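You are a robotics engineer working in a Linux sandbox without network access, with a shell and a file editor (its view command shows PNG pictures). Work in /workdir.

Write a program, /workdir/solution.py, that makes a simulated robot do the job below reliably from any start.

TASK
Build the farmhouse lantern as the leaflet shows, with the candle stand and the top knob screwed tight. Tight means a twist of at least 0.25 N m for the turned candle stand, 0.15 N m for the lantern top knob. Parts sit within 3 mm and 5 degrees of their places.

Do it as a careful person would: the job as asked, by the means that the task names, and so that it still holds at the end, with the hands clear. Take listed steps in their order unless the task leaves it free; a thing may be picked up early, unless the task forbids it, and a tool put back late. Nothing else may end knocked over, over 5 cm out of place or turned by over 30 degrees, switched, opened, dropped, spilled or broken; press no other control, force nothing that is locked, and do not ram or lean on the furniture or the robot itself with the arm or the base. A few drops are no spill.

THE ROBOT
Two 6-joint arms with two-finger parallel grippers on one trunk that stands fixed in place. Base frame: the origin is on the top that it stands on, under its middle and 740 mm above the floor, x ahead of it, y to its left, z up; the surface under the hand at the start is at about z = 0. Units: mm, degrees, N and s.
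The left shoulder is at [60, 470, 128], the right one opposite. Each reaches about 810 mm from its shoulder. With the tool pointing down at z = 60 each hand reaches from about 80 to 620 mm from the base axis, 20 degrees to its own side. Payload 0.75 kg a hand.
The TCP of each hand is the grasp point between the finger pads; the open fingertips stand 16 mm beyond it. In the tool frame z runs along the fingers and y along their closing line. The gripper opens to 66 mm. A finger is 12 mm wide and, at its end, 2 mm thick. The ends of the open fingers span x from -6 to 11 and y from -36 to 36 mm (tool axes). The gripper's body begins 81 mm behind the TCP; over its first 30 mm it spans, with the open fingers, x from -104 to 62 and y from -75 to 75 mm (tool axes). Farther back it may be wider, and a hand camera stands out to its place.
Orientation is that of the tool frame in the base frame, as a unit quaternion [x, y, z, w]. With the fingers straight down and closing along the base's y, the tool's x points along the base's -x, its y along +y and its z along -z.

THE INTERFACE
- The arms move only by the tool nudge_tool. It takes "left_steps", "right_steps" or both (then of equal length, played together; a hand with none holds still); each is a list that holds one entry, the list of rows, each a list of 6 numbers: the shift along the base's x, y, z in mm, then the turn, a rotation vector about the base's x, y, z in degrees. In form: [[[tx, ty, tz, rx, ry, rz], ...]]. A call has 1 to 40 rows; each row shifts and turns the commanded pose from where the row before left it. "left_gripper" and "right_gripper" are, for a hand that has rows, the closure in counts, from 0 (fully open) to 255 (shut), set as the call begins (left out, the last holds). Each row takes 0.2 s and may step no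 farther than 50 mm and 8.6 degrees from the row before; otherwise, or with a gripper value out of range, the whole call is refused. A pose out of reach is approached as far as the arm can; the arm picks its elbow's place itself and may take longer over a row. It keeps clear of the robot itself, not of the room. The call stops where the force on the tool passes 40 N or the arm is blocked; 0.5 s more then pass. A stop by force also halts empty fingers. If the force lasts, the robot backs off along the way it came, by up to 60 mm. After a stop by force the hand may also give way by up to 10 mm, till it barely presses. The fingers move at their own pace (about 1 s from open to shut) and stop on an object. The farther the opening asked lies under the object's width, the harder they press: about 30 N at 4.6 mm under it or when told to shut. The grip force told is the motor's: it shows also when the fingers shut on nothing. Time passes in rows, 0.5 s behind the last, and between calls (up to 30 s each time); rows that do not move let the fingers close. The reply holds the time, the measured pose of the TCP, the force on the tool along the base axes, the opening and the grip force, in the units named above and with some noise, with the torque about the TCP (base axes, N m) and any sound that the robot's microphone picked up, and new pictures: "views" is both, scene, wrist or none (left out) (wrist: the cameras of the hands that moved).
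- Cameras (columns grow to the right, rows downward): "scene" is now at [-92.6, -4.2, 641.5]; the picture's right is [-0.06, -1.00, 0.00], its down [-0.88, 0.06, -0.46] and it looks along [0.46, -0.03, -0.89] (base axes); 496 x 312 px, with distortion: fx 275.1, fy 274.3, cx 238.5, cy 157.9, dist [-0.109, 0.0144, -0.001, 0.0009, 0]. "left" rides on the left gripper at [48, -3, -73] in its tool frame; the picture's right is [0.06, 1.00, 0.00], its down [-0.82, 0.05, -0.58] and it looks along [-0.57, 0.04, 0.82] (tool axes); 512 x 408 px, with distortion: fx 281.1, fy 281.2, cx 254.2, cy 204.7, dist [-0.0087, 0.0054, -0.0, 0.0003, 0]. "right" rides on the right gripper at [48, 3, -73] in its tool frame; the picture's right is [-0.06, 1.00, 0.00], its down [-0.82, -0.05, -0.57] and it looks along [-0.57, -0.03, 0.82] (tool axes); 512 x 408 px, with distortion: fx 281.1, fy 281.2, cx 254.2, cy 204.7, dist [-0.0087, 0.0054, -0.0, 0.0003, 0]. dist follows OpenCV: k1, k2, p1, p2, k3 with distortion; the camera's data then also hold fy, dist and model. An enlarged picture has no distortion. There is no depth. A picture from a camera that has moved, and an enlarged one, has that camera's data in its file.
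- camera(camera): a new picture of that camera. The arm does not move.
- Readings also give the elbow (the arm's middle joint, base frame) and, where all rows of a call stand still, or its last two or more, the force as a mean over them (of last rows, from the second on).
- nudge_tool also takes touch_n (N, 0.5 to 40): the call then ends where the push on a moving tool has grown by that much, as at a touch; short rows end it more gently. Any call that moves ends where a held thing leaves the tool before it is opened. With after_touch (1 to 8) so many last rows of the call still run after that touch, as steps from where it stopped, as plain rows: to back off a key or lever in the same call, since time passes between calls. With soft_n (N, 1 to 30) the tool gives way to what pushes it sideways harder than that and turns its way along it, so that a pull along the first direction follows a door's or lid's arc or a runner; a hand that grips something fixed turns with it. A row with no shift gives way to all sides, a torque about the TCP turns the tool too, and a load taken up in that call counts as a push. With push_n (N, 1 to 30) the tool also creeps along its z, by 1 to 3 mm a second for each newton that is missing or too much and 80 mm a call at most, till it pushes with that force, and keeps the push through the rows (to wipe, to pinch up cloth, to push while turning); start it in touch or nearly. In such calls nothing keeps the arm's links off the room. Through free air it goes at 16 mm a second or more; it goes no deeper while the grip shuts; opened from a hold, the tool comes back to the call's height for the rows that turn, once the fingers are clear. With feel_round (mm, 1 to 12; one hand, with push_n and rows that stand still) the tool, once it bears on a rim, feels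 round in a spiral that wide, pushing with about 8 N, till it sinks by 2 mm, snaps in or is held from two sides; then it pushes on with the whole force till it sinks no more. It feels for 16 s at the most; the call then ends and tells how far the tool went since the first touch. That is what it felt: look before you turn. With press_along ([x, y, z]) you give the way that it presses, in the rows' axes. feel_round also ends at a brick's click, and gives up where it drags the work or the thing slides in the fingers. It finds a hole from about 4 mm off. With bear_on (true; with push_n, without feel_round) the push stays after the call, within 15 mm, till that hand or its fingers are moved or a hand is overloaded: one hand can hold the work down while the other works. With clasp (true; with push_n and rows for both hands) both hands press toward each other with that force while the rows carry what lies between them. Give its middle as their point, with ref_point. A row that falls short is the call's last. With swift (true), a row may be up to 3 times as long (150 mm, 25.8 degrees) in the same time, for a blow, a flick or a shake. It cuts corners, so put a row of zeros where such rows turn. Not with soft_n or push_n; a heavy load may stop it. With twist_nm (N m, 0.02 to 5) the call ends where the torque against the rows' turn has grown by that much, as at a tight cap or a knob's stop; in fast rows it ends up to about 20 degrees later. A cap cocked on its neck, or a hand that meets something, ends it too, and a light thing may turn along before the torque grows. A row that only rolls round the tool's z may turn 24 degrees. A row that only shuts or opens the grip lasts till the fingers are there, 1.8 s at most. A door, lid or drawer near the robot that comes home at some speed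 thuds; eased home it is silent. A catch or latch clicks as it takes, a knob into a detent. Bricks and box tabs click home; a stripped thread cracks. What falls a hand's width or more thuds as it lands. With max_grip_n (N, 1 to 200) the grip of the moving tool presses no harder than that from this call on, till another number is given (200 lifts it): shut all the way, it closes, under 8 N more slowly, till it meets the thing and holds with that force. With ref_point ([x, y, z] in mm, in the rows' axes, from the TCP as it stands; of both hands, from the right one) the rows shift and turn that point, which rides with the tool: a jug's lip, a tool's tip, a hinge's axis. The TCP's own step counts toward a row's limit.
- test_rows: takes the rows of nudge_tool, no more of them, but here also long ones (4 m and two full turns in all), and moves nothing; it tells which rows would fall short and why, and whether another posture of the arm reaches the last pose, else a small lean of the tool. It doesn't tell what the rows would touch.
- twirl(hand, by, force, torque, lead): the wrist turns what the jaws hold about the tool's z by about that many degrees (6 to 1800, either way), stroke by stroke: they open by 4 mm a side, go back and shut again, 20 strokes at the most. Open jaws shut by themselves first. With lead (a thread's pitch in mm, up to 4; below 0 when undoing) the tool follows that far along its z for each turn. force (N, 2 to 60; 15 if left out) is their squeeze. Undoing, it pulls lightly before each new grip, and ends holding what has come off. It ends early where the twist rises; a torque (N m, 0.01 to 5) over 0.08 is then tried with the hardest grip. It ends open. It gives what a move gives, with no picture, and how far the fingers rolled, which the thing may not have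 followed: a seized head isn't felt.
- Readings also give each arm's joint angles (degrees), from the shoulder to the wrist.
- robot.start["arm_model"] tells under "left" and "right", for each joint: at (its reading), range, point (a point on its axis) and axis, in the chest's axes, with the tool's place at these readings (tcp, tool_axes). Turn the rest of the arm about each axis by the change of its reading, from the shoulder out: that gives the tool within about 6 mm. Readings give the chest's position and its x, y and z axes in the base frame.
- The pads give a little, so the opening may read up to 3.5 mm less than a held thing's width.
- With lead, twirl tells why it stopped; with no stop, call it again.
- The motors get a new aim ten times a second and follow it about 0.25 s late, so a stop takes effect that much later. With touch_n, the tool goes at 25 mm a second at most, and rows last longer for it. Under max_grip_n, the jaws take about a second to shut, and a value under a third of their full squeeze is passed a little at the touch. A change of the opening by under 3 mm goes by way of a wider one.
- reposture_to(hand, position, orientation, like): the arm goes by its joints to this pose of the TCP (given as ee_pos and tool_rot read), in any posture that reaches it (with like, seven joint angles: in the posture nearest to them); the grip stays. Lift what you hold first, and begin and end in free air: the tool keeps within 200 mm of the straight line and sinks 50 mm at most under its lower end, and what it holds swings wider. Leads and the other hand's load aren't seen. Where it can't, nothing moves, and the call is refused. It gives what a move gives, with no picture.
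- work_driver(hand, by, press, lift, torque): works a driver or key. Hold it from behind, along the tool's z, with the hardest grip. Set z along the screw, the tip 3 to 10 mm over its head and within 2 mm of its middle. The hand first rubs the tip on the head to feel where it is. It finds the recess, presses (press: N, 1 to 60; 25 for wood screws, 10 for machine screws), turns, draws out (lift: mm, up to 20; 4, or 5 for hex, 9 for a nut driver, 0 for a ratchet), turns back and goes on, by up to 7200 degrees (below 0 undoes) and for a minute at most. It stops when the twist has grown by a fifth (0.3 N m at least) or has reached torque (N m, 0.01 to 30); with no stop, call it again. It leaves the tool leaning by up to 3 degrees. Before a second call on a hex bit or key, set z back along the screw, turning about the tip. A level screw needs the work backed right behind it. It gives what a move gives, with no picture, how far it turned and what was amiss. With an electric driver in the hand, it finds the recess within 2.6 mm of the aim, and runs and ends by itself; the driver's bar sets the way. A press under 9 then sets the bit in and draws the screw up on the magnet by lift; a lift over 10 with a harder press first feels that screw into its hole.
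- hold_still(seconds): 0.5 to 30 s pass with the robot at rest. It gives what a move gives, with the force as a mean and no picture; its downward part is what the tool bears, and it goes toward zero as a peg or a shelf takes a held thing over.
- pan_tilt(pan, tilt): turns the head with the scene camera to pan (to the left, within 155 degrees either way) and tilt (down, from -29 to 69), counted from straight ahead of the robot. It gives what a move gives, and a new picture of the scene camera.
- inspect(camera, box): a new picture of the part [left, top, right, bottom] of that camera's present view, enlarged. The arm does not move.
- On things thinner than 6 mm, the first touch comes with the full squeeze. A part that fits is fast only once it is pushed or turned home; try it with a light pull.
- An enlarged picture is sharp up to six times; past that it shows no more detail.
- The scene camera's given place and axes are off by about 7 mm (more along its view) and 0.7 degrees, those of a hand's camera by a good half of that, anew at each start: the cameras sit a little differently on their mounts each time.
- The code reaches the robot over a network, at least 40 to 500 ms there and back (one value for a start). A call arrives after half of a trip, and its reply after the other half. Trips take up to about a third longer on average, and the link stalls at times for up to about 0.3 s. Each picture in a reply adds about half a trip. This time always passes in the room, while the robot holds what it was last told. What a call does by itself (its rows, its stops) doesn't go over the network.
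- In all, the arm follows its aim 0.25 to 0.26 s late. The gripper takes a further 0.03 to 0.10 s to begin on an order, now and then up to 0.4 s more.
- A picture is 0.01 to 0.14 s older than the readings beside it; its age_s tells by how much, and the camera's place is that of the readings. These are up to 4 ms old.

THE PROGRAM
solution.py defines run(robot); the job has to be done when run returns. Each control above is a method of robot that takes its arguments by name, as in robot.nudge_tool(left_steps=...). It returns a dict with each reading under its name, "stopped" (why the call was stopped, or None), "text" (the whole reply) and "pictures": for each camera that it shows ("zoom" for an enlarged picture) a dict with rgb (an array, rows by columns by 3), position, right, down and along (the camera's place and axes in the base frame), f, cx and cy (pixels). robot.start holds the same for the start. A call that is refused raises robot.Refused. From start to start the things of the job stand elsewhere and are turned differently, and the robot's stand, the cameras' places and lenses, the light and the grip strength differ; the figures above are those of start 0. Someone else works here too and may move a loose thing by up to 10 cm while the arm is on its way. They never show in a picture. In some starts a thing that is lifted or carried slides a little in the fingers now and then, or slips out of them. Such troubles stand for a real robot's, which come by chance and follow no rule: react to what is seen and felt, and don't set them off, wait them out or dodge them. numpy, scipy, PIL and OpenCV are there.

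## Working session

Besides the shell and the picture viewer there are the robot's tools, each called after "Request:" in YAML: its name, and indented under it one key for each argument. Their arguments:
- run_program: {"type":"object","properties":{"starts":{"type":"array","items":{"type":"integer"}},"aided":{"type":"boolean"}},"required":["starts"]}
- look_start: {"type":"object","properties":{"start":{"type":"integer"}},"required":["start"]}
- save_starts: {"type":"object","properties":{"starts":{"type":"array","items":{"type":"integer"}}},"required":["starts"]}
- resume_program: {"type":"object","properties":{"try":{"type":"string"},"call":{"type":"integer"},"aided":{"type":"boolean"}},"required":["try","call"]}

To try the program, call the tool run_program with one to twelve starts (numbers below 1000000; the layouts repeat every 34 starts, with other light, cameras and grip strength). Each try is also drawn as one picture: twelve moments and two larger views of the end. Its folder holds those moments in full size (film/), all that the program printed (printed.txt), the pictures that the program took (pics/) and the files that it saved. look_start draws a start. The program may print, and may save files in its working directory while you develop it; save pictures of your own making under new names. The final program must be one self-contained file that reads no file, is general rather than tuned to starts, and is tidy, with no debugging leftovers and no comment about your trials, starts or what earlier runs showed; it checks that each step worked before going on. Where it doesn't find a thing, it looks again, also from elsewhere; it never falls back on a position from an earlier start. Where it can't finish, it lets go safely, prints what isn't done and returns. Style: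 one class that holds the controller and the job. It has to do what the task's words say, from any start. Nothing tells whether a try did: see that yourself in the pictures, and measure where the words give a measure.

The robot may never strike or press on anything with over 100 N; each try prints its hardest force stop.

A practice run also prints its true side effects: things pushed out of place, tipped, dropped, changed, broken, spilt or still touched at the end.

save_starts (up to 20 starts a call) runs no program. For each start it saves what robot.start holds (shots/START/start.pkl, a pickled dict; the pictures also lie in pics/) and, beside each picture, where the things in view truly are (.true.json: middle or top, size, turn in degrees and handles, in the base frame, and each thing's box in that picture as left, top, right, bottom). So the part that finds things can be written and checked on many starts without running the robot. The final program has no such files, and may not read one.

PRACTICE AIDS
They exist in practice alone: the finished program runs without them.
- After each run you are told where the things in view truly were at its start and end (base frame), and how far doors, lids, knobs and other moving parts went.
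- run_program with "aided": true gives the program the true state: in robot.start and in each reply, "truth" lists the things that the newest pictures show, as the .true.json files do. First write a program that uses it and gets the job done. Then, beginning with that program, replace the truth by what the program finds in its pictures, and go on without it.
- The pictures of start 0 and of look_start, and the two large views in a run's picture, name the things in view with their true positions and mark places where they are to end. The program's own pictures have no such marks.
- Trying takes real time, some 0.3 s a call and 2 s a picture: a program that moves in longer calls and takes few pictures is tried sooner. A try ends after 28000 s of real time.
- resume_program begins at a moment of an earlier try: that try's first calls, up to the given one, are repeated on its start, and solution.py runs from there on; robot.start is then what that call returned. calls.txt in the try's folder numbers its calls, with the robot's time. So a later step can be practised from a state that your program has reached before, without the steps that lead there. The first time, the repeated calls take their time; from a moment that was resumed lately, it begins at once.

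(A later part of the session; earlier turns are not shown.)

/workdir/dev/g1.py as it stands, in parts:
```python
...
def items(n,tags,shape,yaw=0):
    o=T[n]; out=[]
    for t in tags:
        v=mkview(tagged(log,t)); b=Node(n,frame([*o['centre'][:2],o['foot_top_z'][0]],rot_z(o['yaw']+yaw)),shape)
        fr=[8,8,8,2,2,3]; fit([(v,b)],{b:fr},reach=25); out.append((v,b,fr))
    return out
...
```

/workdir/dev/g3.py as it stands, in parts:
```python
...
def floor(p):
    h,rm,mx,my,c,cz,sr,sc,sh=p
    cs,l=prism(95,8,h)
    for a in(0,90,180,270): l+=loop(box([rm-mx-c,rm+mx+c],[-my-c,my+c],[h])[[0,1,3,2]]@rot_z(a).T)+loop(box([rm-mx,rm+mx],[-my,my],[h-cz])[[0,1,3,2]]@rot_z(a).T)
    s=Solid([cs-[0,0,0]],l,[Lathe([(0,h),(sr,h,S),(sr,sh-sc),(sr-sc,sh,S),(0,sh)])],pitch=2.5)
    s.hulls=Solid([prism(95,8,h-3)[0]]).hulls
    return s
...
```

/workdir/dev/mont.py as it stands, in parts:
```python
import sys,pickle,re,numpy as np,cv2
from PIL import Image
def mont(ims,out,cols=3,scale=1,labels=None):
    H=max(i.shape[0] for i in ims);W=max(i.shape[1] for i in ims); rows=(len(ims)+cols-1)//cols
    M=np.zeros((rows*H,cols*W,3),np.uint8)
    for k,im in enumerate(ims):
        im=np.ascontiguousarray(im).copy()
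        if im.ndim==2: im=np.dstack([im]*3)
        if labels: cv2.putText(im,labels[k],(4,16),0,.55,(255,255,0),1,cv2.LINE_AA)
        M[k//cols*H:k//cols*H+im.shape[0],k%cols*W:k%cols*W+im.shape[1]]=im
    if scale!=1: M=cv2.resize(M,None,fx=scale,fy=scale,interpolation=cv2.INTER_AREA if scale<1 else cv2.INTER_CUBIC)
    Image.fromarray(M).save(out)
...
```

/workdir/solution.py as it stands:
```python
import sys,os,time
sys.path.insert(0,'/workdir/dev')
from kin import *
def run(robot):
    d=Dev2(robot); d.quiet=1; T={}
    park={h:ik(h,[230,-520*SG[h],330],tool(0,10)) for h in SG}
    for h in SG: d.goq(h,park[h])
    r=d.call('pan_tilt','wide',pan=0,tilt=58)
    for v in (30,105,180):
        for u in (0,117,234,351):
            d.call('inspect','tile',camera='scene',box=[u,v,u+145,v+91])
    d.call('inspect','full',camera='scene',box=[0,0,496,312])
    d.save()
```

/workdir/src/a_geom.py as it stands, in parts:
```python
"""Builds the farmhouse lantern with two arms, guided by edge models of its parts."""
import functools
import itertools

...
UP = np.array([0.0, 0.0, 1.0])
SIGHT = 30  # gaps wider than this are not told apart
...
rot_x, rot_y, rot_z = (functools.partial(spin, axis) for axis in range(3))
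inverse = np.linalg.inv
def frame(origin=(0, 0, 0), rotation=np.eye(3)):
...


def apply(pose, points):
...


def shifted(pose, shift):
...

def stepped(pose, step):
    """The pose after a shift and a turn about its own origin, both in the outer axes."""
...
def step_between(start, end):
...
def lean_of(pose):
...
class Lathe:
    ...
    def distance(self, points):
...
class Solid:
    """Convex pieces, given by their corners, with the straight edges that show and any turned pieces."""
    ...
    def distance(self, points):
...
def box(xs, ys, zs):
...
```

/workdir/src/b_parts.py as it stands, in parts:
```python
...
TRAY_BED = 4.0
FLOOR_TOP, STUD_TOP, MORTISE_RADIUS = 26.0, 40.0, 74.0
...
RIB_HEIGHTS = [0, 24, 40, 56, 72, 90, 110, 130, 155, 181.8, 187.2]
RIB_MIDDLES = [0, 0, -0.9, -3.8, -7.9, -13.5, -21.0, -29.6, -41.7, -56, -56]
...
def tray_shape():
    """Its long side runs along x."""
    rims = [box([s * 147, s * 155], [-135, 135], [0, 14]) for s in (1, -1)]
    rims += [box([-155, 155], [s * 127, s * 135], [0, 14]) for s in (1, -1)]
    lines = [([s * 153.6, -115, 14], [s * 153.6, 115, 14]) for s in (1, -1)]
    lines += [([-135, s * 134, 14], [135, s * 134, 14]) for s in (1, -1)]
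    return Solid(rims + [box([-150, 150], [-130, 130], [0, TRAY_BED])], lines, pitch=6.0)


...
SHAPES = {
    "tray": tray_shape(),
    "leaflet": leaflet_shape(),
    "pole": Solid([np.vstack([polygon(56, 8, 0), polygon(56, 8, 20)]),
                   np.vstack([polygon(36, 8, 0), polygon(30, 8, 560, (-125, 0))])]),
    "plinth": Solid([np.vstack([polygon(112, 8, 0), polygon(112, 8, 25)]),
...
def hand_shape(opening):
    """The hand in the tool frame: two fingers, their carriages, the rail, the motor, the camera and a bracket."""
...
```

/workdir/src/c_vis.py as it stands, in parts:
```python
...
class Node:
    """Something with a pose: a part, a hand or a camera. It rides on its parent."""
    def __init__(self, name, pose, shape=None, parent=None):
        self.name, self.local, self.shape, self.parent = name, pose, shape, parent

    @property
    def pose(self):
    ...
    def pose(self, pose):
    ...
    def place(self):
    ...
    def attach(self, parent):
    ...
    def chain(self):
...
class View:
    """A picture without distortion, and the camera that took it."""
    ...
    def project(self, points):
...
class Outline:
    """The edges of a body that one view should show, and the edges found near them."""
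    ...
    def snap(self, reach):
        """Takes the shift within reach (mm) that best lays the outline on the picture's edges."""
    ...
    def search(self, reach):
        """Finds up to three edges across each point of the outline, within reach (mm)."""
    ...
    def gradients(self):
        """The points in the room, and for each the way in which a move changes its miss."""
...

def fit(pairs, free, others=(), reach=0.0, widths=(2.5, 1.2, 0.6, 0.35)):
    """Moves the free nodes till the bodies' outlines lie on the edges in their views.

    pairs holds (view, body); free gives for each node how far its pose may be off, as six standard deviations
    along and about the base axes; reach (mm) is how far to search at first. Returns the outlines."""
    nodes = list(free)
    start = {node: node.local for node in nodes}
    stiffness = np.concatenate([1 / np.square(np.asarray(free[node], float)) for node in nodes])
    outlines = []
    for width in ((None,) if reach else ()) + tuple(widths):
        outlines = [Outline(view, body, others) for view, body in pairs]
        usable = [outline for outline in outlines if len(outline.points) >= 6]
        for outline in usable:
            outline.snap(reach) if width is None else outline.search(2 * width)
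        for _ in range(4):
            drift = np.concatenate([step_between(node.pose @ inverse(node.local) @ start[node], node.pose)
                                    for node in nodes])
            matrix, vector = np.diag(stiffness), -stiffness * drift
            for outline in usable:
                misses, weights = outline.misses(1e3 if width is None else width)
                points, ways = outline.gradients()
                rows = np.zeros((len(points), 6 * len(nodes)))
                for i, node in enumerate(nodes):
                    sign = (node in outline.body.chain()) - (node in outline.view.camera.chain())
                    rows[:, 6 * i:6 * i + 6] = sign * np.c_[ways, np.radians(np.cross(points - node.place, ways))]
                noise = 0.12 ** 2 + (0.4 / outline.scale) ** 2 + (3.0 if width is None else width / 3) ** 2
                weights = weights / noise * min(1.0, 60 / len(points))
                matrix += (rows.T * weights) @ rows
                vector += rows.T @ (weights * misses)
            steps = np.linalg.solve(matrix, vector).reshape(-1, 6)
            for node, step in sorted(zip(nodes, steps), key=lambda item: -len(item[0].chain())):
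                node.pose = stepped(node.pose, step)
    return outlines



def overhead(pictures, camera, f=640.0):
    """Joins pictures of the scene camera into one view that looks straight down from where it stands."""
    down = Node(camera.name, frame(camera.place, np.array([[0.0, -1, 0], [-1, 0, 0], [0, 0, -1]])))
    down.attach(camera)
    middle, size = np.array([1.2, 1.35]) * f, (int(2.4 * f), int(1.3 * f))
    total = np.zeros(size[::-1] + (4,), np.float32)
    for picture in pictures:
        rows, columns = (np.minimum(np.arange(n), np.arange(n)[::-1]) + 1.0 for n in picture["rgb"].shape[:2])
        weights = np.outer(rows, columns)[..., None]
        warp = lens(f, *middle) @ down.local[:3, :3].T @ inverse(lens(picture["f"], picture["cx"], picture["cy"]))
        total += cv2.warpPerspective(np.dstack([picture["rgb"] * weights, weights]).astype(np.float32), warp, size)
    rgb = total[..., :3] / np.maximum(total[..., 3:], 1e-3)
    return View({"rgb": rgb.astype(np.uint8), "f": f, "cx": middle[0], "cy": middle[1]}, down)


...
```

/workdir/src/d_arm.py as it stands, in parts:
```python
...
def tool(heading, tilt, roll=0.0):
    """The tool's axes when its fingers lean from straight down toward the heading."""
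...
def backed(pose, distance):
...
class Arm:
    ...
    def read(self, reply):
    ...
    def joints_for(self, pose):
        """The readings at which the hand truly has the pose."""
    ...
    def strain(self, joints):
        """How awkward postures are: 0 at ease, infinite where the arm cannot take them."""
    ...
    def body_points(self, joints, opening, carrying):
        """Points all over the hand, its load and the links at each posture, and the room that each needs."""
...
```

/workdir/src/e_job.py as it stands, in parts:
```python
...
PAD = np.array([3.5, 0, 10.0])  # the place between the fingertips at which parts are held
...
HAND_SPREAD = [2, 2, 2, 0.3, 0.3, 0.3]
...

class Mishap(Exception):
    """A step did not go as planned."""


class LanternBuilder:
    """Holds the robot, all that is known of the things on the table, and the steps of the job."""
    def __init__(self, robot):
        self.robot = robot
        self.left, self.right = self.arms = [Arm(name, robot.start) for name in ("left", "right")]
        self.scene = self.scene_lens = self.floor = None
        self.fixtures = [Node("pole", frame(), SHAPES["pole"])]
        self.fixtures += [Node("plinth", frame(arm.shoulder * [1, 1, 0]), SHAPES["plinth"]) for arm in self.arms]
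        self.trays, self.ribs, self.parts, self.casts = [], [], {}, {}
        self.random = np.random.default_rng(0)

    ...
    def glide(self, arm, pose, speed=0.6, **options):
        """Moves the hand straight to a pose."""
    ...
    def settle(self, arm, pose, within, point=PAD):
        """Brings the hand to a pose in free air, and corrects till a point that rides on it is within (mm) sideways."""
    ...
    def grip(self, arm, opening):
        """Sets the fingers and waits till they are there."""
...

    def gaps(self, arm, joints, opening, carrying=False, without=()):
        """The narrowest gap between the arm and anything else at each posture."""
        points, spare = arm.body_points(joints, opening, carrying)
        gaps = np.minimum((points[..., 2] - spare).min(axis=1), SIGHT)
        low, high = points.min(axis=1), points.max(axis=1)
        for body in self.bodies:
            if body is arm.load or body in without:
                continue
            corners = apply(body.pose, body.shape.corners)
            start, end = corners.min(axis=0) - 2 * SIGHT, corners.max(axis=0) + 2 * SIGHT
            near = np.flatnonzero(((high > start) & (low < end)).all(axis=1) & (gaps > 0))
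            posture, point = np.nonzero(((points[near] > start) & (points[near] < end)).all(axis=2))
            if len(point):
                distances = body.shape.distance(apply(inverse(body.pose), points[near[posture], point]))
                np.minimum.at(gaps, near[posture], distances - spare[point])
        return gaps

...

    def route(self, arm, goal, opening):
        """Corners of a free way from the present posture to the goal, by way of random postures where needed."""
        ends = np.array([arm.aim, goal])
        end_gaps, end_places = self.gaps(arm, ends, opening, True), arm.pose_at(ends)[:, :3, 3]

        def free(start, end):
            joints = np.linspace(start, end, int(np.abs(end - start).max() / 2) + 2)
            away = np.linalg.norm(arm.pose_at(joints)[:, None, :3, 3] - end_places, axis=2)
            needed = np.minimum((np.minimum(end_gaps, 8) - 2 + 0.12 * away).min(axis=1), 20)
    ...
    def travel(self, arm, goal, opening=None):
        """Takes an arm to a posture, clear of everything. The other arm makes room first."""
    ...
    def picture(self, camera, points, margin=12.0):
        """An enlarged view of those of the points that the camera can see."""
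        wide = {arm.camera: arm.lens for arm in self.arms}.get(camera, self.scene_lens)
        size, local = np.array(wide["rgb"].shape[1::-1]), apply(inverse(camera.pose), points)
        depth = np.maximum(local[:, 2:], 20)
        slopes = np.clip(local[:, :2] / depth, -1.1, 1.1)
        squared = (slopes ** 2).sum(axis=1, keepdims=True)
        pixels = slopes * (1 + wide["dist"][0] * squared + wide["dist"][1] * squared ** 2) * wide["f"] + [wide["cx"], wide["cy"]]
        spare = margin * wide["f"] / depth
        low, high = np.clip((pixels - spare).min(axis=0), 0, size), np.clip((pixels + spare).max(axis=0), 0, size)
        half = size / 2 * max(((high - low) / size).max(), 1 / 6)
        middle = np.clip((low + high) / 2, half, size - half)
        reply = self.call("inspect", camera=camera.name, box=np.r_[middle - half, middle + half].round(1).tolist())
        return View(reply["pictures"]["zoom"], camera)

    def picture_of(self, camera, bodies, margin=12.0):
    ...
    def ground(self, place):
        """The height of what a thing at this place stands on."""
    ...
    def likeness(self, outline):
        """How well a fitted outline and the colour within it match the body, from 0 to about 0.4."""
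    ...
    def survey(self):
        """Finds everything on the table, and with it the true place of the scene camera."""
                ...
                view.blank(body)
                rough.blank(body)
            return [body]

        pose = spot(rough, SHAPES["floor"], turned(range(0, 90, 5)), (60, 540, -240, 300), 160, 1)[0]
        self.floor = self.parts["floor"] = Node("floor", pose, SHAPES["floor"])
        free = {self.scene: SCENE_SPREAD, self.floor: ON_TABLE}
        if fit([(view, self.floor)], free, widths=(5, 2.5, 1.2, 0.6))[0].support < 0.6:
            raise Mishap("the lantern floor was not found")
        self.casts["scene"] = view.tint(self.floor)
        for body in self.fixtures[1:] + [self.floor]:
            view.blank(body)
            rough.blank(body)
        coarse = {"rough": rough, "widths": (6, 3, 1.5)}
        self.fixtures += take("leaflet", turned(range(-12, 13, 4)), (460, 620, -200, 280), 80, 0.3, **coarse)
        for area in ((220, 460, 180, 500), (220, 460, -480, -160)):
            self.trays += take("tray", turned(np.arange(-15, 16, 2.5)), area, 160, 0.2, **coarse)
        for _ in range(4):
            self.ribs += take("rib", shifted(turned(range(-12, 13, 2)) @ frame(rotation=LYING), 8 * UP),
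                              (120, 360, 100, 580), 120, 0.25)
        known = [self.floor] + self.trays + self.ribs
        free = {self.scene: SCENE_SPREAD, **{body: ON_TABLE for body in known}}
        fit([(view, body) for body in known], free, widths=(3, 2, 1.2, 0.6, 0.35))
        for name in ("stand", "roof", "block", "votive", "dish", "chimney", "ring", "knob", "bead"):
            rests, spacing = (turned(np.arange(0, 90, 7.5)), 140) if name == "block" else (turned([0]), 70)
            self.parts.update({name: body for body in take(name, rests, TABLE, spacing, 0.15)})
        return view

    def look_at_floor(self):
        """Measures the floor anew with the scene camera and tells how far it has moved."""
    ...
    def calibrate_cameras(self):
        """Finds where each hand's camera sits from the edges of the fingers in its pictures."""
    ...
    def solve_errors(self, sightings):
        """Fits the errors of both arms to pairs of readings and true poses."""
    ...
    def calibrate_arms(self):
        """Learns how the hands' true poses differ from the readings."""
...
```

```bash
cd /workdir && python3 - <<'E'
s=open('src/c_vis.py').read()
s=s.replace('''        self.name, self.local, self.shape, self.parent = name, pose, shape, parent
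''','''        self.name, self.local, self.shape, self.parent = name, pose, shape, parent
        self.pivot = np.zeros(3)  # the point about which a fit turns it
''')
a=s.index('def fit(pairs'); b=s.index('def overhead')
s=s[:a]+'''def fit(pairs, free, others=(), reach=0.0, widths=(2.5, 1.2, 0.6, 0.35)):
    """Moves the free nodes till the bodies' outlines lie on the edges in their views.

    pairs holds (view, body); free gives for each node how far its pose may be off, as six standard deviations
    along and about its parent's axes; reach (mm) is how far to search at first. Returns the outlines."""
    nodes = list(free)
    start = {node: node.local @ frame(node.pivot) for node in nodes}
    stiffness = np.concatenate([1 / np.square(np.asarray(free[node], float)) for node in nodes])
    outlines = []
    for width in ((None,) if reach else ()) + tuple(widths):
        outlines = [Outline(view, body, others) for view, body in pairs]
        usable = [outline for outline in outlines if len(outline.points) >= 6]
        for outline in usable:
            outline.snap(reach) if width is None else outline.search(2 * width)
        for _ in range(4):
            drift = np.concatenate([step_between(start[node], node.local @ frame(node.pivot)) for node in nodes])
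            matrix, vector = np.diag(stiffness), -stiffness * drift
            for outline in usable:
                misses, weights = outline.misses(1e3 if width is None else width)
                points, ways = outline.gradients()
                rows = np.zeros((len(points), 6 * len(nodes)))
                for i, node in enumerate(nodes):
                    sign = (node in outline.body.chain()) - (node in outline.view.camera.chain())
                    if sign:
                        axes = sign * (node.parent.pose[:3, :3] if node.parent else np.eye(3))
                        levers = np.radians(np.cross(points - apply(node.pose, node.pivot), ways))
                        rows[:, 6 * i:6 * i + 6] = np.c_[ways @ axes, levers @ axes]
                noise = 0.12 ** 2 + (0.4 / outline.scale) ** 2 + (3.0 if width is None else width / 3) ** 2
                weights = weights / noise * min(1.0, 60 / len(points))
                matrix += (rows.T * weights) @ rows
                vector += rows.T @ (weights * misses)
            for node, step in zip(nodes, np.linalg.solve(matrix, vector).reshape(-1, 6)):
                node.local = stepped(node.local @ frame(node.pivot), step) @ frame(-node.pivot)
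    return outlines


'''+s[b:]
open('src/c_vis.py','w').write(s)

s=open('src/b_parts.py').read()
s=s.replace('''    return Solid(rims + [box([-150, 150], [-130, 130], [0, TRAY_BED])], lines, pitch=6.0)''','''    return Solid(rims, lines, pitch=6.0)''')
s=s.replace('"""Its long side runs along x."""','"""The rim of a tray whose long side runs along x."""')
open('src/b_parts.py','w').write(s)

s=open('src/a_geom.py').read()
s=s.replace('import functools\n','import collections\nimport functools\n')
open('src/a_geom.py','w').write(s)

s=open('src/e_job.py').read()
a=s.index('    def gaps(self'); b=s.index('    def route(self')
s=s[:a]+'''    def gaps(self, arm, joints, opening, carrying=False, close=(), without=(), ground=TRAY_BED):
        """The narrowest gap between the arm and anything else at each posture.

        Gaps to the close bodies, whose places are known well, count sixfold, and so does then that to the ground."""
        points, spare = arm.body_points(joints, opening, carrying)
        gaps = np.minimum((points[..., 2] - ground - spare).min(axis=1) * (6 if close else 1), SIGHT)
        low, high = points.min(axis=1), points.max(axis=1)
        for body in self.bodies:
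            if body is arm.load or body in without:
                continue
            corners = apply(body.pose, body.shape.corners)
            start, end = corners.min(axis=0) - 2 * SIGHT, corners.max(axis=0) + 2 * SIGHT
            near = np.flatnonzero(((high > start) & (low < end)).all(axis=1) & (gaps > 0))
            posture, point = np.nonzero(((points[near] > start) & (points[near] < end)).all(axis=2))
            if len(point):
                distances = body.shape.distance(apply(inverse(body.pose), points[near[posture], point]))
                np.minimum.at(gaps, near[posture], (distances - spare[point]) * (6 if body in close else 1))
        return gaps

    def costs(self, arm, stages, opening, **room):
        """How good each of a stack of manoeuvres is; stages holds a stack of poses for each of their stages."""
        joints = arm.joints_for(np.array(stages))
        costs = arm.strain(joints).max(axis=0)
        costs[np.abs(np.diff(joints, axis=0)).max(axis=(0, -1), initial=0) > 70] = np.inf
        gaps = np.full(costs.shape, float(SIGHT))
        for stage in joints:
            left = np.flatnonzero(np.isfinite(costs) & (gaps > 1))
            for part in np.array_split(left, len(left) // 200 + 1):
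                if len(part):
                    gaps.flat[part] = np.minimum(gaps.flat[part], self.gaps(arm, stage.reshape(-1, 6)[part], opening, **room))
        return np.where(gaps > 1, costs + (np.maximum(12 - gaps, 0) / 5) ** 2, np.inf)

'''+s[b:]
s=s.replace("spacing, 0.15)})","spacing, 0.1)})")
s=s.replace('''class Mishap(''','''# For each part: what its place is reckoned from and how high over that it sits; the height and the width at which
# it is held; how high over its seat it enters its guide, and how high it has to be to pass over everything.
Part = collections.namedtuple("Part", "support seat grip width entry clear")
PARTS = {"dish": Part("floor", FLOOR_TOP, 11, 3, 17, 17), "stand": Part("floor", FLOOR_TOP + 3.2, 47, 58, 14, 14),
         "votive": Part("stand", 40, 31, 34, 14, 14), "chimney": Part("stand", 46.3, 46, 49, 8, 51),
         "rib": Part("floor", 6, None, 12.4, 20, 20), "block": Part("floor", 193.2, 11, 58, 13, 13),
         "roof": Part("block", 19, 12.5, 24, 49, 49), "ring": Part("block", 22, 9, 55, 15, 46),
         "bead": Part("block", 37, 11, 25, 31, 31), "knob": Part("block", 57, 24, 31, 11, 11)}
IN_HAND = [3, 0.5, 3, 1.5, 5, 1.5]
STANDOFF = 70  # how far back along its fingers a hand waits and looks


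@functools.lru_cache(maxsize=None)
def grasps(name):
    """The hand's poses on a part, in its frame: [like grasps, kinds], and what speaks against each kind."""
    if name == "rib":
        heights, tilts, sides = np.array(list(itertools.product((48, 64, 81, 100, 120), range(40, 131, 10), (0, 1)))).T
        slopes = np.degrees(np.arctan(np.interp(heights, np.convolve(RIB_HEIGHTS, [0.5, 0.5], "valid"),
                                                np.diff(RIB_MIDDLES) / np.diff(RIB_HEIGHTS))))
        points = np.c_[np.interp(heights, RIB_HEIGHTS, RIB_MIDDLES), 0 * heights, heights]
        axes = rot_y(slopes) @ tool(90 + 180 * sides, tilts)
        axes = np.concatenate([axes, axes @ rot_z(180)])
        poses = frame(np.tile(points, (2, 1)), axes) @ frame(-PAD)
        return poses[None], np.tile(((heights - 90) / 50) ** 2, 2)
    tilts = np.arange(-30, 81, 10)
    poses = frame(PARTS[name].grip * UP, tool(0, tilts))
    drawbacks = ((tilts - 25) / 35) ** 2
    if name == "dish":
        poses = np.concatenate([frame([0, 43.8 * side, PARTS[name].grip], rot_x(-8 * side) @ tool(0, tilts)) for side in (1, -1)])
        drawbacks = np.tile(drawbacks, 2)
    turns = frame(rotation=rot_z(np.arange(0, 360, 90 if name == "block" else 15)))
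    return turns[:, None] @ poses @ frame(-PAD), drawbacks


def opening_for(name, spare):
    return min(PARTS[name].width + 2 * spare, 66)


class Mishap(''')
s=s.replace('''        self.trays, self.ribs, self.parts, self.casts = [], [], {}, {}
''','''        self.trays, self.ribs, self.parts, self.casts, self.built = [], [], {}, {}, []
''')
s=s.replace('''            raise Mishap("the lantern floor was not found")
''','''            raise Mishap("the lantern floor was not found")
        self.built = [self.floor]
''')
s+='''
    # ------------------------------------------------------------ picking up and putting down

    def pick_costs(self, arm, body, pose):
        """The cost of each grasp on the body if it lay at that pose."""
        own, hands = body.pose, pose @ grasps(body.name)[0]
        body.pose = pose
        costs = self.costs(arm, [hands, backed(hands, 30), backed(hands, STANDOFF)], opening_for(body.name, 9),
                           close=[body] + self.built, ground=self.ground(pose[:3, 3]))
        body.pose = own
        return costs + arm.strain(arm.joints_for(shifted(hands, 30 * UP))) / 2

    def put_costs(self, arm, body, seat, hands=None):
        hands = seat @ (grasps(body.name)[0] if hands is None else hands)
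        return self.costs(arm, [hands, backed(hands, 40), shifted(hands, (PARTS[body.name].clear + 12) * UP)],
                          opening_for(body.name, 5), close=self.built, without=[body], ground=0)

    def best_carry(self, body, pose, seats):
        """The cheapest way to take a body from a pose to one of the seats: cost, arm, grasp and seat."""
        best = (np.inf, None, None, None)
        hands, drawbacks = grasps(body.name)
        for arm in self.arms:
            picks = self.pick_costs(arm, body, pose)
            for seat in seats if np.isfinite(picks).any() else ():
                costs = picks.min(axis=0) + 1.5 * self.put_costs(arm, body, seat).min(axis=0) + drawbacks
                kind = costs.argmin()
                if costs[kind] < best[0]:
                    best = (costs[kind], arm, hands[picks[:, kind].argmin(), kind], seat)
        return best

    def sight_part(self, arm, body, reach):
        """Measures a part from the hand that is about to take it."""
        view, before = self.picture_of(arm.camera, [body], reach + 4), body.pose
        body.pivot = body.shape.middle
        outline = self.fit([(view, body)], {body: [reach, reach, 1.2, 0.5, 0.5, 4]}, reach=reach)[0]
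        if outline.support < 0.3 or self.likeness(outline) < 0.1:
            body.pose = before
            raise Mishap(f"the {body.name} is not where it was")

    def sight_load(self, arm):
        """Measures how the part sits in the fingers."""
        view = self.picture_of(arm.camera, [arm.load], 6)
        self.fit([(view, arm.load)], {arm.load: IN_HAND}, reach=4)
        return view

    def pick(self, arm, body, grasp):
        arm.bias = np.zeros(6)
        self.travel(arm, arm.joints_for(backed(body.pose @ grasp, STANDOFF)), opening_for(body.name, 9))
        self.sight_part(arm, body, 20)
        self.settle(arm, backed(body.pose @ grasp, 24), 2.5)
        self.sight_part(arm, body, 4)
        self.settle(arm, body.pose @ grasp, 1.5)
        self.grip(arm, 0)
        if not PARTS[body.name].width - 6 < arm.opening < PARTS[body.name].width + 3:
            raise Mishap(f"the fingers did not get hold of the {body.name}")
        body.attach(arm.hand)
        body.pivot = apply(grasp, PAD)
        body.local = shifted(body.local, [0, -apply(body.local, body.pivot)[1], 0])
        arm.load = body
        self.glide(arm, shifted(arm.hand.pose, 30 * UP))
        self.sight_load(arm)

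    def observe(self, arm, guides):
        """Measures the held part against what has been built; guides are the bodies that it is to meet."""
        load, reckoned = arm.load, arm.hand.pose
        near = self.sight_load(arm)
        wide = self.picture_of(arm.camera, guides + [self.floor], 6)
        scene = Node("scene", self.scene.pose)
        far = self.picture(scene, np.vstack([apply(load.pose, load.shape.corners), load.place - 40 * UP]), 25)
        self.fit([(wide, body) for body in self.built if body.name not in ("dish", "chimney")],
                 {arm.hand: HAND_SPREAD}, widths=(4, 2.5, 1.2))
        free = {arm.hand: HAND_SPREAD, load: IN_HAND, scene: [1, 1, 1, 0.1, 0.1, 0.1]}
        outlines = self.fit([(view, body) for view in (near, wide, far) for body in self.built + [load]], free,
                            widths=(1.5, 0.8, 0.4))
        arm.bias = arm.bias + step_between(reckoned, arm.hand.pose)
        return outlines

    def aim_load(self, arm, seat):
        """The seat, turned about its axis as suits the arm best; like turns of a part all fit."""
        name = arm.load.name
        step = {"rib": 360, "block": 90}.get(name, 10)
        turns = frame(rotation=rot_z(np.arange(0, 360, step)))
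        costs = self.put_costs(arm, arm.load, seat, turns @ inverse(arm.load.local))
        if not np.isfinite(costs).any():
            raise Mishap(f"the {name} cannot be put in place as it is held")
        return turns[costs.argmin()]

    def holding(self, arm, pose, height):
        """The hand's pose that has its load that high over a pose."""
        return shifted(pose, height * UP) @ inverse(arm.load.local)

    def lower(self, arm, seat, height):
        """Lowers the load to that height over its seat, and tells how far it has stayed above that."""
        self.glide(arm, self.holding(arm, seat, height), 0.2, pressing=True)
        return arm.load.place[2] - seat[2, 3] - height

    def release(self, arm, parent):
        body, arm.load = arm.load, None
        body.attach(parent)
        self.grip(arm, opening_for(body.name, 5))
        arm.aim = arm.joints
        self.glide(arm, backed(arm.hand.pose, 40))
'''
s=s.replace('''        wide = {arm.camera: arm.lens for arm in self.arms}.get(camera, self.scene_lens)''','''        wide = {arm.camera: arm.lens for arm in self.arms}.get(camera, self.scene_lens)''')
open('src/e_job.py','w').write(s)
E
cat > dev/harness.py <<'E'

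# ================================================================ development harness
import os, pickle, time, sys, glob, traceback
np.set_printoptions(precision=1, suppress=True, linewidth=200)
_NAMES={'lantern floor':'floor','small glass dish':'dish','flameless votive':'votive','glass chimney':'chimney','lantern rib':'rib','lantern crown block':'block','tin lantern roof':'roof','boxwood ring':'ring','large spacer bead':'bead','turned candle stand':'stand','lantern top knob':'knob','lantern rib tray':'tray','lantern parts tray':'tray','lantern leaflet':'leaflet'}
class _P(pickle.Pickler):
    def persistent_id(s,o):
        if isinstance(o,type) and o.__name__ in('Node','Arm','View'): return ('c',o.__name__)
        if isinstance(o,(Lathe,Solid)): return ('s',next((k for k,v in SHAPES.items() if v is o),None))
class _U(pickle.Unpickler):
    def persistent_load(s,p): return globals()[p[1]] if p[0]=='c' else SHAPES.get(p[1])
def _draw(view,outs):
    im=view.rgb.copy()
    for o in outs:
        if not len(o.points): continue
        px=view.project(apply(o.body.pose,o.points))[0] if not hasattr(o,'px') else o.px
        for (u,v),w in zip(px,o.w): cv2.circle(im,(int(u*16),int(v*16)),11,(0,255,0) if w>.3 else (255,0,0),-1,cv2.LINE_AA,4)
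    return im
class Tap:
    def __init__(s,robot,n=0):
        s.r=robot; s.start=robot.start; s.n=n; s.f=open('log.pkl','wb'); s.t=robot.start.get('time_s',0); s.truth={}; s.ov={}; s.last=robot.start
        s.out=open('trace.txt','w'); os.makedirs('ov',exist_ok=True); s.dump('start',{},robot.start); s.t0=time.time(); s.b=None
    def dump(s,name,k,r):
        q=dict(r); q['pictures']={c:{**p,'rgb':cv2.imencode('.png',p['rgb'],[cv2.IMWRITE_PNG_COMPRESSION,1])[1]} for c,p in r['pictures'].items()}
        pickle.dump((s.n,name,k,q),s.f); s.f.flush()
        seen={}
        for o in r.get('truth') or []: seen.setdefault(_NAMES.get(o['name'],o['name']),[]).append(o)
        s.truth.update(seen)
    def say(s,*a): print('%4d %5.0fs'%(s.n,s.t),*a,file=s.out,flush=True)
    def flush(s):
        for v,outs in s.ov.items(): cv2.imwrite('ov/%04d.jpg'%getattr(v,'n',s.n),_draw(v,list(outs.values())[-14:])[...,::-1],[cv2.IMWRITE_JPEG_QUALITY,92])
        s.ov={}
    def __getattr__(s,name):
        if name=='Refused': return s.r.Refused
        def f(**k):
            if name!='inspect': s.flush()
            r=getattr(s.r,name)(**k); s.n+=1; s.t=r.get('time_s',s.t); s.dump(name,k,r)
            if 'left_ee_pos' in r: s.last=r
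            extra=[l for l in r['text'].split('\n') if not l.startswith(('left','right','time_s','chest','head','truth'))]
            if name!='inspect' and (r['stopped'] or extra): s.say('   !!',name,r['stopped'],'|'.join(extra)[:400])
            return r
        return f
_fit=fit
def fit(pairs,free,others=(),**k):
    outs=_fit(pairs,free,others,**k)
    for o in outs:
        if len(o.points):
            o.px=o.view.project(apply(o.body.pose,o.points))[0]; o.w=o.misses(.5)[1] if o.found is not None else np.zeros(len(o.px))
            TAP.ov.setdefault(o.view,{})[o.body]=o
    TAP.outs=outs
    return outs
_vinit=View.__init__
def _vi(s,*a): _vinit(s,*a); s.n=TAP.n
View.__init__=_vi
def _short(a):
    if isinstance(a,(Arm,Node)): return a.name
    if isinstance(a,np.ndarray): return str(a[:3,3]) if a.shape==(4,4) else str(a) if a.size<=8 else 'arr'
    if isinstance(a,(list,tuple)): return '('+','.join(map(_short,a[:6]))+')'
    if isinstance(a,float): return '%.2f'%a
    if isinstance(a,(View,dict,Outline)): return '.'
    return str(a)[:30]
def _sup(): return ' '.join('%s:%s %.2f/%d'%(o.view.camera.name[0],o.body.name[:3],o.support,len(o.points)) for o in TAP.outs if len(o.points)>15)
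def _true(b):
    "true offset of a body's box middle from the floor's axis, against the believed one"
    T=TAP.truth
    if b.name not in T or 'floor' not in T: return ''
    c=b.shape.corners; m=apply(b.pose,(c.min(0)+c.max(0))/2)-TAP.b.floor.place
    o=min(T[b.name],key=lambda o:np.linalg.norm(np.array(o['centre'])-np.array(T['floor'][0]['centre'])*[1,1,0]-m))
    return 'rel %s true %s tilt %.1f/%s yaw %s'%(m,np.array(o['centre'])-np.array(T['floor'][0]['centre'])*[1,1,0],lean_of(b.pose),o['tilt'],o['yaw'])
def _trace(name,after=None):
    f=getattr(LanternBuilder,name,None)
    if f is None: return
    def g(s,*a,**k):
        t=time.process_time(); n=TAP.n; pre={x:x.local for x in s.bodies}
        try: r=f(s,*a,**k)
        except Mishap as e: TAP.say(name,*map(_short,a),'MISHAP',e); raise
        TAP.say(name,*map(_short,a),'->',_short(r) if r is not None and name not in('observe',) else '','[%d calls %.1fs]'%(TAP.n-n,time.process_time()-t),after(s,a,r,pre) if after else '')
        return r
    setattr(LanternBuilder,name,g)
def _mv(b,pre): return step_between(pre[b]@frame(b.pivot),b.local@frame(b.pivot)) if b in pre else ''
_trace('travel',lambda s,a,r,p:a[0].joints)
_trace('settle',lambda s,a,r,p:step_between(a[1],a[0].hand.pose))
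_trace('sight_floor',lambda s,a,r,p:(step_between(a[0].hand.pose,r) if r is not None else '',_sup()))
_trace('sight_part',lambda s,a,r,p:'moved %s %s like %.2f'%(_mv(a[1],p),_sup(),s.likeness(TAP.outs[0])))
_trace('sight_load',lambda s,a,r,p:'moved %s %s w %.1f'%(_mv(a[0].load,p),_sup(),a[0].opening))
_trace('observe',lambda s,a,r,p:'bias %s load %s\n             %s\n             %s'%(a[0].bias,_mv(a[0].load,p),_sup(),_true(a[0].load)))
_trace('lower',lambda s,a,r,p:'xy %s F %s'%(a[0].load.place[:2]-a[1][:2,3],a[0].force))
_trace('grip',lambda s,a,r,p:(a[0].opening,a[0].squeeze))
_trace('check',lambda s,a,r,p:'%s\n             %s'%(_sup(),' | '.join(_true(x) for x in a if isinstance(x,Node))))
for _n in('survey','look_at_floor','best_carry','plan','pick','put','release','screw','stroke','relocate','calibrate_cameras','resurvey','steady'): _trace(_n)
def checkpoint(b,tag):
    with open('ck_%04d.pkl'%TAP.n,'wb') as f: _P(f).dump({k:v for k,v in b.__dict__.items() if k!='robot'})
    TAP.say('==== CHECKPOINT',tag,'real %.0fs'%(time.time()-TAP.t0))
def run(robot):
    global TAP
    TAP=Tap(robot,RESUME[1] if RESUME else 0)
    if RESUME:
        b=LanternBuilder.__new__(LanternBuilder); b.__dict__=_U(open('/workdir/runs/%s/ck_%04d.pkl'%RESUME,'rb')).load(); b.robot=TAP
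        for a in b.arms: a.hand.shape=hand_shape(round(a.opening))
    else: b=LanternBuilder(TAP)
    TAP.b=b
    try: main(b)
    except Exception: traceback.print_exc(); TAP.say(traceback.format_exc())
    finally: TAP.flush(); TAP.say('END real %.0fs cpu %.0fs'%(time.time()-TAP.t0,time.process_time()))
E
cat > build.py <<'E'
import sys,glob
s=''.join(open(f).read() for f in sorted(glob.glob('/workdir/src/*.py')))
if sys.argv[1]!='final':
    s+=open('/workdir/dev/harness.py').read()+'\nRESUME=%r\n'%((sys.argv[2],int(sys.argv[3])) if len(sys.argv)>2 else None,)+open('/workdir/dev/'+sys.argv[1]+'.py').read()
open('/workdir/solution.py','w').write(s); compile(s,'s','exec')
E
cat > dev/x1.py <<'E'
def main(b):
    b.survey(); b.calibrate_cameras()
    for a in b.arms: TAP.say(a.camera.local[:3,3])
    S=b.calibrate_arms(); TAP.say(b.solve_errors(S)[32:].reshape(-1,6)*[.7,.7,.7,.25,.25,.25])
    for a in b.arms: TAP.say(a.errors)
    checkpoint(b,'calibrated')
    d=b.parts['dish']; seat=b.floor.pose@frame(26*UP)
    c,arm,g,seat=b.best_carry(d,d.pose,[seat]); b.pick(arm,d,g); checkpoint(b,'picked')
    seat=seat@b.aim_load(arm,seat)
    b.travel(arm,arm.joints_for(b.holding(arm,seat,29))); b.observe(arm,[])
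    b.settle(arm,b.holding(arm,seat,20),1); b.observe(arm,[]); b.settle(arm,b.holding(arm,seat,19),.6,d.local[:3,3])
    b.lower(arm,seat,9); b.lower(arm,seat,-2); b.observe(arm,[]); b.release(arm,b.floor); b.built.append(d); b.travel(arm,arm.home); b.look_at_floor()
    checkpoint(b,'dish')
E
python3 build.py x1
```

```text
(no output)
```

Request:
run_program:
  starts: [9]
  aided: true

```text
start 9: the program ran to its end; ended at 184 s after 87 calls; force stops 0; side effects: none; picture: runs/009_start9/film.png
truly, at the start (base frame, mm): lantern floor middle [263.0, 11.0, 22.0], turned -166.0 degrees; small glass dish middle [408.0, -270.0, 12.0], turned 0.0 degrees; flameless votive middle [599.0, -274.0, 29.0], turned -176.0 degrees; glass chimney middle [278.0, -155.0, 31.0], turned 86.0 degrees; lantern rib middle [320.0, 366.0, 13.0], turned -90.0 degrees; lantern rib middle [328.0, 319.0, 13.0], turned -90.0 degrees; lantern rib middle [320.0, 272.0, 13.0], turned -90.0 degrees; lantern rib middle [328.0, 225.0, 13.0], turned -90.0 degrees; lantern crown block middle [298.0, -284.0, 38.0], turned 146.0 degrees; tin lantern roof middle [219.0, -424.0, 13.0], turned -120.0 degrees; boxwood ring middle [380.0, -170.0, 7.0], turned -55.0 degrees; large spacer bead middle [445.0, -89.0, 10.0], turned 24.0 degrees; turned candle stand middle [204.0, -308.0, 31.0], turned -136.0 degrees; lantern top knob middle [222.0, 498.0, 20.0], turned 40.0 degrees; lantern parts tray middle [320.0, -335.0, 7.0], turned -90.0 degrees; lantern rib tray middle [320.0, 295.0, 7.0], turned -90.0 degrees
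truly, at the end (base frame, mm): lantern floor middle [263.0, 11.0, 22.0], turned -166.0 degrees; small glass dish middle [272.0, 13.0, 49.0], turned -5.0 degrees; flameless votive middle [599.0, -274.0, 29.0], turned -176.0 degrees; glass chimney middle [278.0, -155.0, 31.0], turned 86.0 degrees; lantern rib middle [320.0, 366.0, 13.0], turned -90.0 degrees; lantern rib middle [328.0, 319.0, 13.0], turned -90.0 degrees; lantern rib middle [320.0, 272.0, 13.0], turned -90.0 degrees; lantern rib middle [328.0, 225.0, 13.0], turned -90.0 degrees; lantern crown block middle [298.0, -284.0, 38.0], turned 146.0 degrees; tin lantern roof middle [219.0, -424.0, 13.0], turned -120.0 degrees; boxwood ring middle [380.0, -170.0, 7.0], turned -55.0 degrees; large spacer bead middle [445.0, -89.0, 10.0], turned 24.0 degrees; turned candle stand middle [204.0, -308.0, 31.0], turned -136.0 degrees; lantern top knob middle [222.0, 498.0, 20.0], turned 40.0 degrees; lantern parts tray middle [320.0, -335.0, 7.0], turned -90.0 degrees; lantern rib tray middle [320.0, 295.0, 7.0], turned -90.0 degrees
```

```bash
cd /workdir/runs/009_start9 && cat trace.txt | cut -c1-260; cat printed.txt | tail
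```

```text
  14     4s survey -> . [14 calls 13.1s] 
  20    23s calibrate_cameras ->  [6 calls 0.3s] 
  20    23s [ 47.7  -4.6 -70. ]
  20    23s [ 48.    1.  -73.8]
  21    29s travel left [-65.9   2.4 107.5  -0.2  55.2   0.8] 66 ->  [1 calls 0.0s] [-66.1   2.6 108.1   0.2  54.7   0.5]
  22    29s sight_floor left -> [222.6 103.5 120.5] [1 calls 0.2s] (array([-2.3,  3.6, -3.5,  1.5, -2.2, -2. ]), 'l:flo 0.04/333')
  23    32s travel left [-92.5  30.6  59.2  24.6 107.4 -38.7] 66 ->  [1 calls 0.0s] [-92.7  31.   59.1  25.1 107.4 -38.3]
  24    32s sight_floor left -> [118.3  22.  182.6] [1 calls 0.1s] (array([-0.8,  0.6,  2. , -0.2, -0.5,  0.4]), 'l:flo 0.05/371')
  25    37s travel left [-33.3  37.3  58.6 -41.6 112.6  -3.9] 66 ->  [1 calls 0.0s] [-33.1  37.5  58.3 -42.2 112.7  -5.6]
  26    37s sight_floor left -> [352.7 130.2 161.2] [1 calls 0.1s] (array([ 1.8,  1.1, -1. , -0.1, -0.1, -0. ]), 'l:flo 0.10/409')
  27    40s travel left [-20.1  12.5 117.1 -60.   83.   16.5] 66 ->  [1 calls 0.0s] [-20.2  11.7 117.6 -59.9  82.8  16.1]
  28    40s sight_floor left -> [277.4 206.  117.6] [1 calls 0.1s] (array([ 0.5, -0.4, -0.4, -0. , -0. , -0.3]), 'l:flo 0.71/431')
  29    48s travel left [ -37.   -19.5  153.  -111.8   30.2 -114.6] 66 ->  [1 calls 0.0s] [ -36.5  -19.7  152.1 -107.1   30.1 -118.1]
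  30    48s sight_floor left -> [251.2 195.8 127.2] [1 calls 0.1s] (array([-0.7, -0.4, -0.7, -0.1, -0.1, -0.2]), 'l:flo 0.40/433')
  31    56s travel left [ -89.3  -20.4  139.6   37.7   26.2 -122.3] 66 ->  [1 calls 0.0s] [ -88.5  -20.6  138.9   33.1   27.2 -117. ]
  32    56s sight_floor left -> [116.9 137.1 133.3] [1 calls 0.2s] (array([ 1.1,  1.1, -0.3, -0.1,  0.2, -0.1]), 'l:flo 0.44/433')
  34    70s travel left [-98.1 -18.2 153.9 113.2  32.2 111.6] 66 ->  [2 calls 0.0s] [-98.3 -17.2 153.6 111.9  33.1 112.3]
  35    70s sight_floor left -> [105.9 135.1 123.3] [1 calls 0.1s] (array([ 0.6,  0.2,  0.6, -0.3,  0. , -0.1]), 'l:flo 0.24/433')
  37    82s travel left [ 20.3 -36.4 102.5  -3.6 104.5  19.1] ->  [2 calls 0.0s] [ 20.  -35.5 100.8  -4.1 106.8  18.2]
  38    82s look_at_floor -> 0.45 [1 calls 0.1s] 
  39    88s travel right [ 67.4   7.3 101.8   0.2  55.9  -0.6] 66 ->  [1 calls 0.0s] [ 67.6   7.8 102.1  -0.4  55.9   0.2]
  40    88s sight_floor right -> [215.2 -67.8 119.8] [1 calls 0.1s] (array([-8.3,  2.2,  0.3,  2.5,  2.6, -6.2]), 'r:flo 0.07/380')
  41    93s travel right [ 81.   34.6  57.9 -27.5  94.5 -55.2] 66 ->  [1 calls 0.0s] [ 80.5  35.4  56.8 -26.4  95.5 -56.5]
  42    93s sight_floor right -> [218.1   7.8 142.6] [1 calls 0.1s] (array([-1.7, -0.8, -2.5, -0.4,  0.3, -0. ]), 'r:flo 0.18/252')
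  43    97s travel right [  47.3  -14.3  134.1   36.5   24.7 -119.8] 66 ->  [1 calls 0.0s] [  47.1  -14.7  133.7   37.3   25.7 -119.8]
  44    97s sight_floor right -> [ 267.6 -164.   141.3] [1 calls 0.2s] (array([-0.4, -1.4,  1.5, -0.1, -0.8, -0.5]), 'r:flo 0.16/409')
  45   105s travel right [  92.5    9.4  114.8  -65.8   40.9 -137.8] 66 ->  [1 calls 0.2s] [  91.7    9.4  114.4  -62.8   40.2 -141.2]
  46   105s sight_floor right -> [151.8 -17.5 105.8] [1 calls 0.1s] (array([-2.6,  2.3, -0.6, -0.3, -0.9, -0.6]), 'r:flo 0.31/371')
  47   109s travel right [  93.8  -13.5  149.5 -120.5   28.8 -107.7] 66 ->  [1 calls 0.0s] [  93.5  -14.4  148.9 -120.2   27.3 -108.6]
  48   109s sight_floor right -> [ 110.6 -113.   122.9] [1 calls 0.1s] (array([-2.6,  1.9, -0.7,  0.1, -0.7, -0.5]), 'r:flo 0.25/444')
  50   123s travel right [ 87.5 -14.8 134.8 -35.7  23.9 118.4] 66 ->  [2 calls 0.1s] [ 87.1 -15.1 135.4 -35.6  23.6 118.4]
  51   123s sight_floor right -> [ 114.3 -107.6  129.4] [1 calls 0.2s] (array([-1.9,  1.1, -1.2, -0.1, -0.5, -0.2]), 'r:flo 0.59/464')
  52   131s travel right [ 35.6   4.4 109.5  56.6  51.7 145.6] 66 ->  [1 calls 0.0s] [ 36.5   4.9 109.   54.6  51.4 148.2]
  53   131s sight_floor right -> [ 333.7 -107.7  169.1] [1 calls 0.1s] (array([-1.3, -1.7, -0.6,  0.4, -0.3, -0.4]), 'r:flo 0.50/386')
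  54   139s travel right [-20.3 -36.4 102.5   3.6 104.5 -19.1] ->  [1 calls 0.0s] [-18.9 -35.  100.3   2.6 106.7 -18.5]
  55   139s look_at_floor -> 0.07 [1 calls 0.1s] 
  55   139s [[ 0.3 -0.1  0.4  0.3 -0.1  0.2]
 [ 0.3 -0.1 -0.4  0.2  0.   0.2]
 [-1.   0.1 -0.2 -0.  -0.   0.1]
 [-0.4  0.   0.1 -0.1 -0.1  0.3]
 [-0.2  0.3  0.3  0.  -0.2  0.5]
 [-0.2 -0.5  0.7  0.1 -0.3  0.3]
 [-0.3  0.1 -0.3  0.2 -0.3  0.3]
 [ 0.1  0.1 -0.1 -0.   0.3  0.2]
 [ 0.7 -0.1  0.1  0.   0.3  0.1]
 [-0.1 -0.  -0.1  0.   0.3  0.3]
 [ 0.5  0.4  0.   0.1  0.4  0.2]
 [ 0.2 -0.1 -0.1 -0.   0.4  0.4]
 [ 0.2 -0.1  0.2  0.1  0.4  0.2]
 [-0.1  0.1  0.2 -0.3  0.2  0.3]]
  55   139s [-0.6  0.2  0.   3.   0.6  0.2 -1.   0.3  1.7 -0.  -0.   0.  -6.2 -0.1 -1.5]
  55   139s [-0.5 -0.1  0.4  2.4 -1.3  4.9 -0.2  0.2  0.9 -0.1 -0.1  0.  -7.2 -0.2 -0.7]
  55   139s ==== CHECKPOINT calibrated real 164s
  55   139s best_carry dish [ 400.5 -268.1    4. ] ([256.5  14.   26. ]) -> (0.03,right,[ 22.5 -39.3  21.5],[256.5  14.   26. ]) [0 calls 0.9s] 
  56   144s travel right [ 16.    0.2 119.5  15.4  45.2 -29.4] 21 ->  [1 calls 0.0s] [ 16.1   0.4 120.   15.8  45.  -30. ]
  57   144s sight_part right dish 20 ->  [1 calls 0.1s] moved [ 1.2  1.  -0.6  0.5  0.5 -0. ] r:dis 0.53/254 like 0.21
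  58   146s settle right [ 419.2 -313.4   46.6] 2.50 ->  [1 calls 0.0s] [-0.8 -0.6  0.1 -0.1  0.1  0. ]
  59   146s sight_part right dish 4 ->  [1 calls 0.1s] moved [ 0.8  0.6 -1.3  0.2 -0.4 -0.3] r:dis 0.65/227 like 0.21
  60   148s settle right [ 425.1 -305.8   23. ] 1.50 ->  [1 calls 0.0s] [-0.5 -0.2 -0.6 -0.1  0.3 -0.3]
  61   150s grip right 0 ->  [1 calls 0.0s] (3.1, 32.0)
  63   152s sight_load right -> . [1 calls 0.1s] moved [-2.4 -0.1 -1.6 -1.9 -0.3  1. ] r:dis 0.65/130 w 3.1
  63   152s pick right dish [ 22.5 -39.3  21.5] ->  [8 calls 0.3s] 
  63   152s ==== CHECKPOINT picked real 180s
  64   157s travel right [63.7 21.2 92.8 -4.5 46.5 17.2] ->  [1 calls 0.0s] [63.5 21.2 92.8 -5.7 46.6 17.6]
  65   157s sight_load right -> . [1 calls 0.1s] moved [-0.1 -0.1  0.2 -0.1  1.   0.1] r:dis 0.62/129 w 3.1
  67   157s observe right () ->  [3 calls 0.3s] bias [-0.7 -0.4 -0.4  0.1 -0.5 -0.1] load [-0.1 -0.2  0.1 -0.3  1.4  0.1]
             r:flo 0.82/83 r:dis 0.64/128 r:flo 0.83/116 r:dis 0.64/128 s:flo 0.74/217 s:dis 0.42/251
             rel [ 3.1 -3.2 61. ] true [ 4. -2. 66.] tilt 1.3/4 yaw 12.0
  69   160s settle right [286.3 -18.9  66.1] 1 ->  [2 calls 0.0s] [ 0.1 -0.6 -1.1 -0.3 -0.4  0.4]
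  70   160s sight_load right -> . [1 calls 0.1s] moved [ 0.3 -0.2  1.3 -2.   1.1  0.9] r:dis 0.78/124 w 3.1
  72   160s observe right () ->  [3 calls 0.3s] bias [-0.5 -0.5 -0.3  0.1 -0.6 -0.1] load [ 0.3 -0.2  2.4 -2.6  1.5  1.2]
             r:flo 0.85/81 r:dis 0.77/124 r:flo 0.84/117 r:dis 0.76/122 s:flo 0.88/232 s:dis 0.35/249
             rel [ 0.5 -0.4 52.5] true [ 1.  1. 58.] tilt 2.8/5 yaw 12.0
  78   171s settle right [285.3 -19.1  67.4] 0.60 [ 7.8 42.8 23.2] ->  [6 calls 0.0s] [-0.8 -2.1 -1.3 -0.3  0.1 -0.4]
  79   173s lower right [256.5  14.   26. ] 9 -> 3.49 [1 calls 0.0s] xy [-0.7  1.4] F [-0.1  0.6  0.3]
  80   175s lower right [256.5  14.   26. ] -2 -> 10.47 [1 calls 0.0s] xy [2.1 4.3] F [-2.8 -4.4  5.8]
  81   175s sight_load right -> . [1 calls 0.1s] moved [-0.4  0.5  3.   0.  -1.   0.3] r:dis 0.55/122 w 3.3
  83   175s observe right () ->  [3 calls 0.3s] bias [-0.5 -0.8 -0.3 -0.  -0.4 -0.3] load [-0.7  0.2  1.   0.6 -1.8 -0.1]
             r:flo 0.84/74 r:dis 0.55/118 r:flo 0.87/109 r:dis 0.50/117 s:flo 0.85/231 s:dis 0.44/233
             rel [ 2.7  4.8 41.4] true [ 2.  5. 52.] tilt 2.8/9 yaw 12.0
  84   177s grip right 13 ->  [1 calls 0.0s] (12.9, 0.0)
  85   178s release right floor ->  [2 calls 0.0s] 
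  86   184s travel right [-20.3 -36.4 102.5   3.6 104.5 -19.1] ->  [1 calls 0.0s] [-20.1 -36.1 100.2   4.4 105.6 -18.7]
  87   184s look_at_floor -> 0.02 [1 calls 0.1s] 
  87   184s ==== CHECKPOINT dish real 235s
  87   184s END real 235s cpu 25s
```

```bash
cd /workdir && cat > dev/ov.py <<'E'
import sys,glob,cv2
from mont import mont
run=glob.glob('/workdir/runs/%03d_start%s'%(int(sys.argv[1].split('_')[0]),(sys.argv[1].split('_')+['*'])[1]))[0]
raw='raw' in sys.argv; ns=[int(a) for a in sys.argv[2:] if a.isdigit()]; sc=([float(a) for a in sys.argv[2:] if '.' in a]+[1])[0]
ims=[cv2.imread((glob.glob(f'{run}/ov/{n:04d}.jpg')*(not raw)+glob.glob(f'{run}/pics/{n:03d}_*.png'))[0])[...,::-1] for n in ns]
mont(ims,'/workdir/pics/m.png',min(len(ims),3) if len(ims)!=4 else 2,sc,[str(n) for n in ns])
E
python3 dev/ov.py 9 57 59 63 70 72 81
```

```text
(no output)
```

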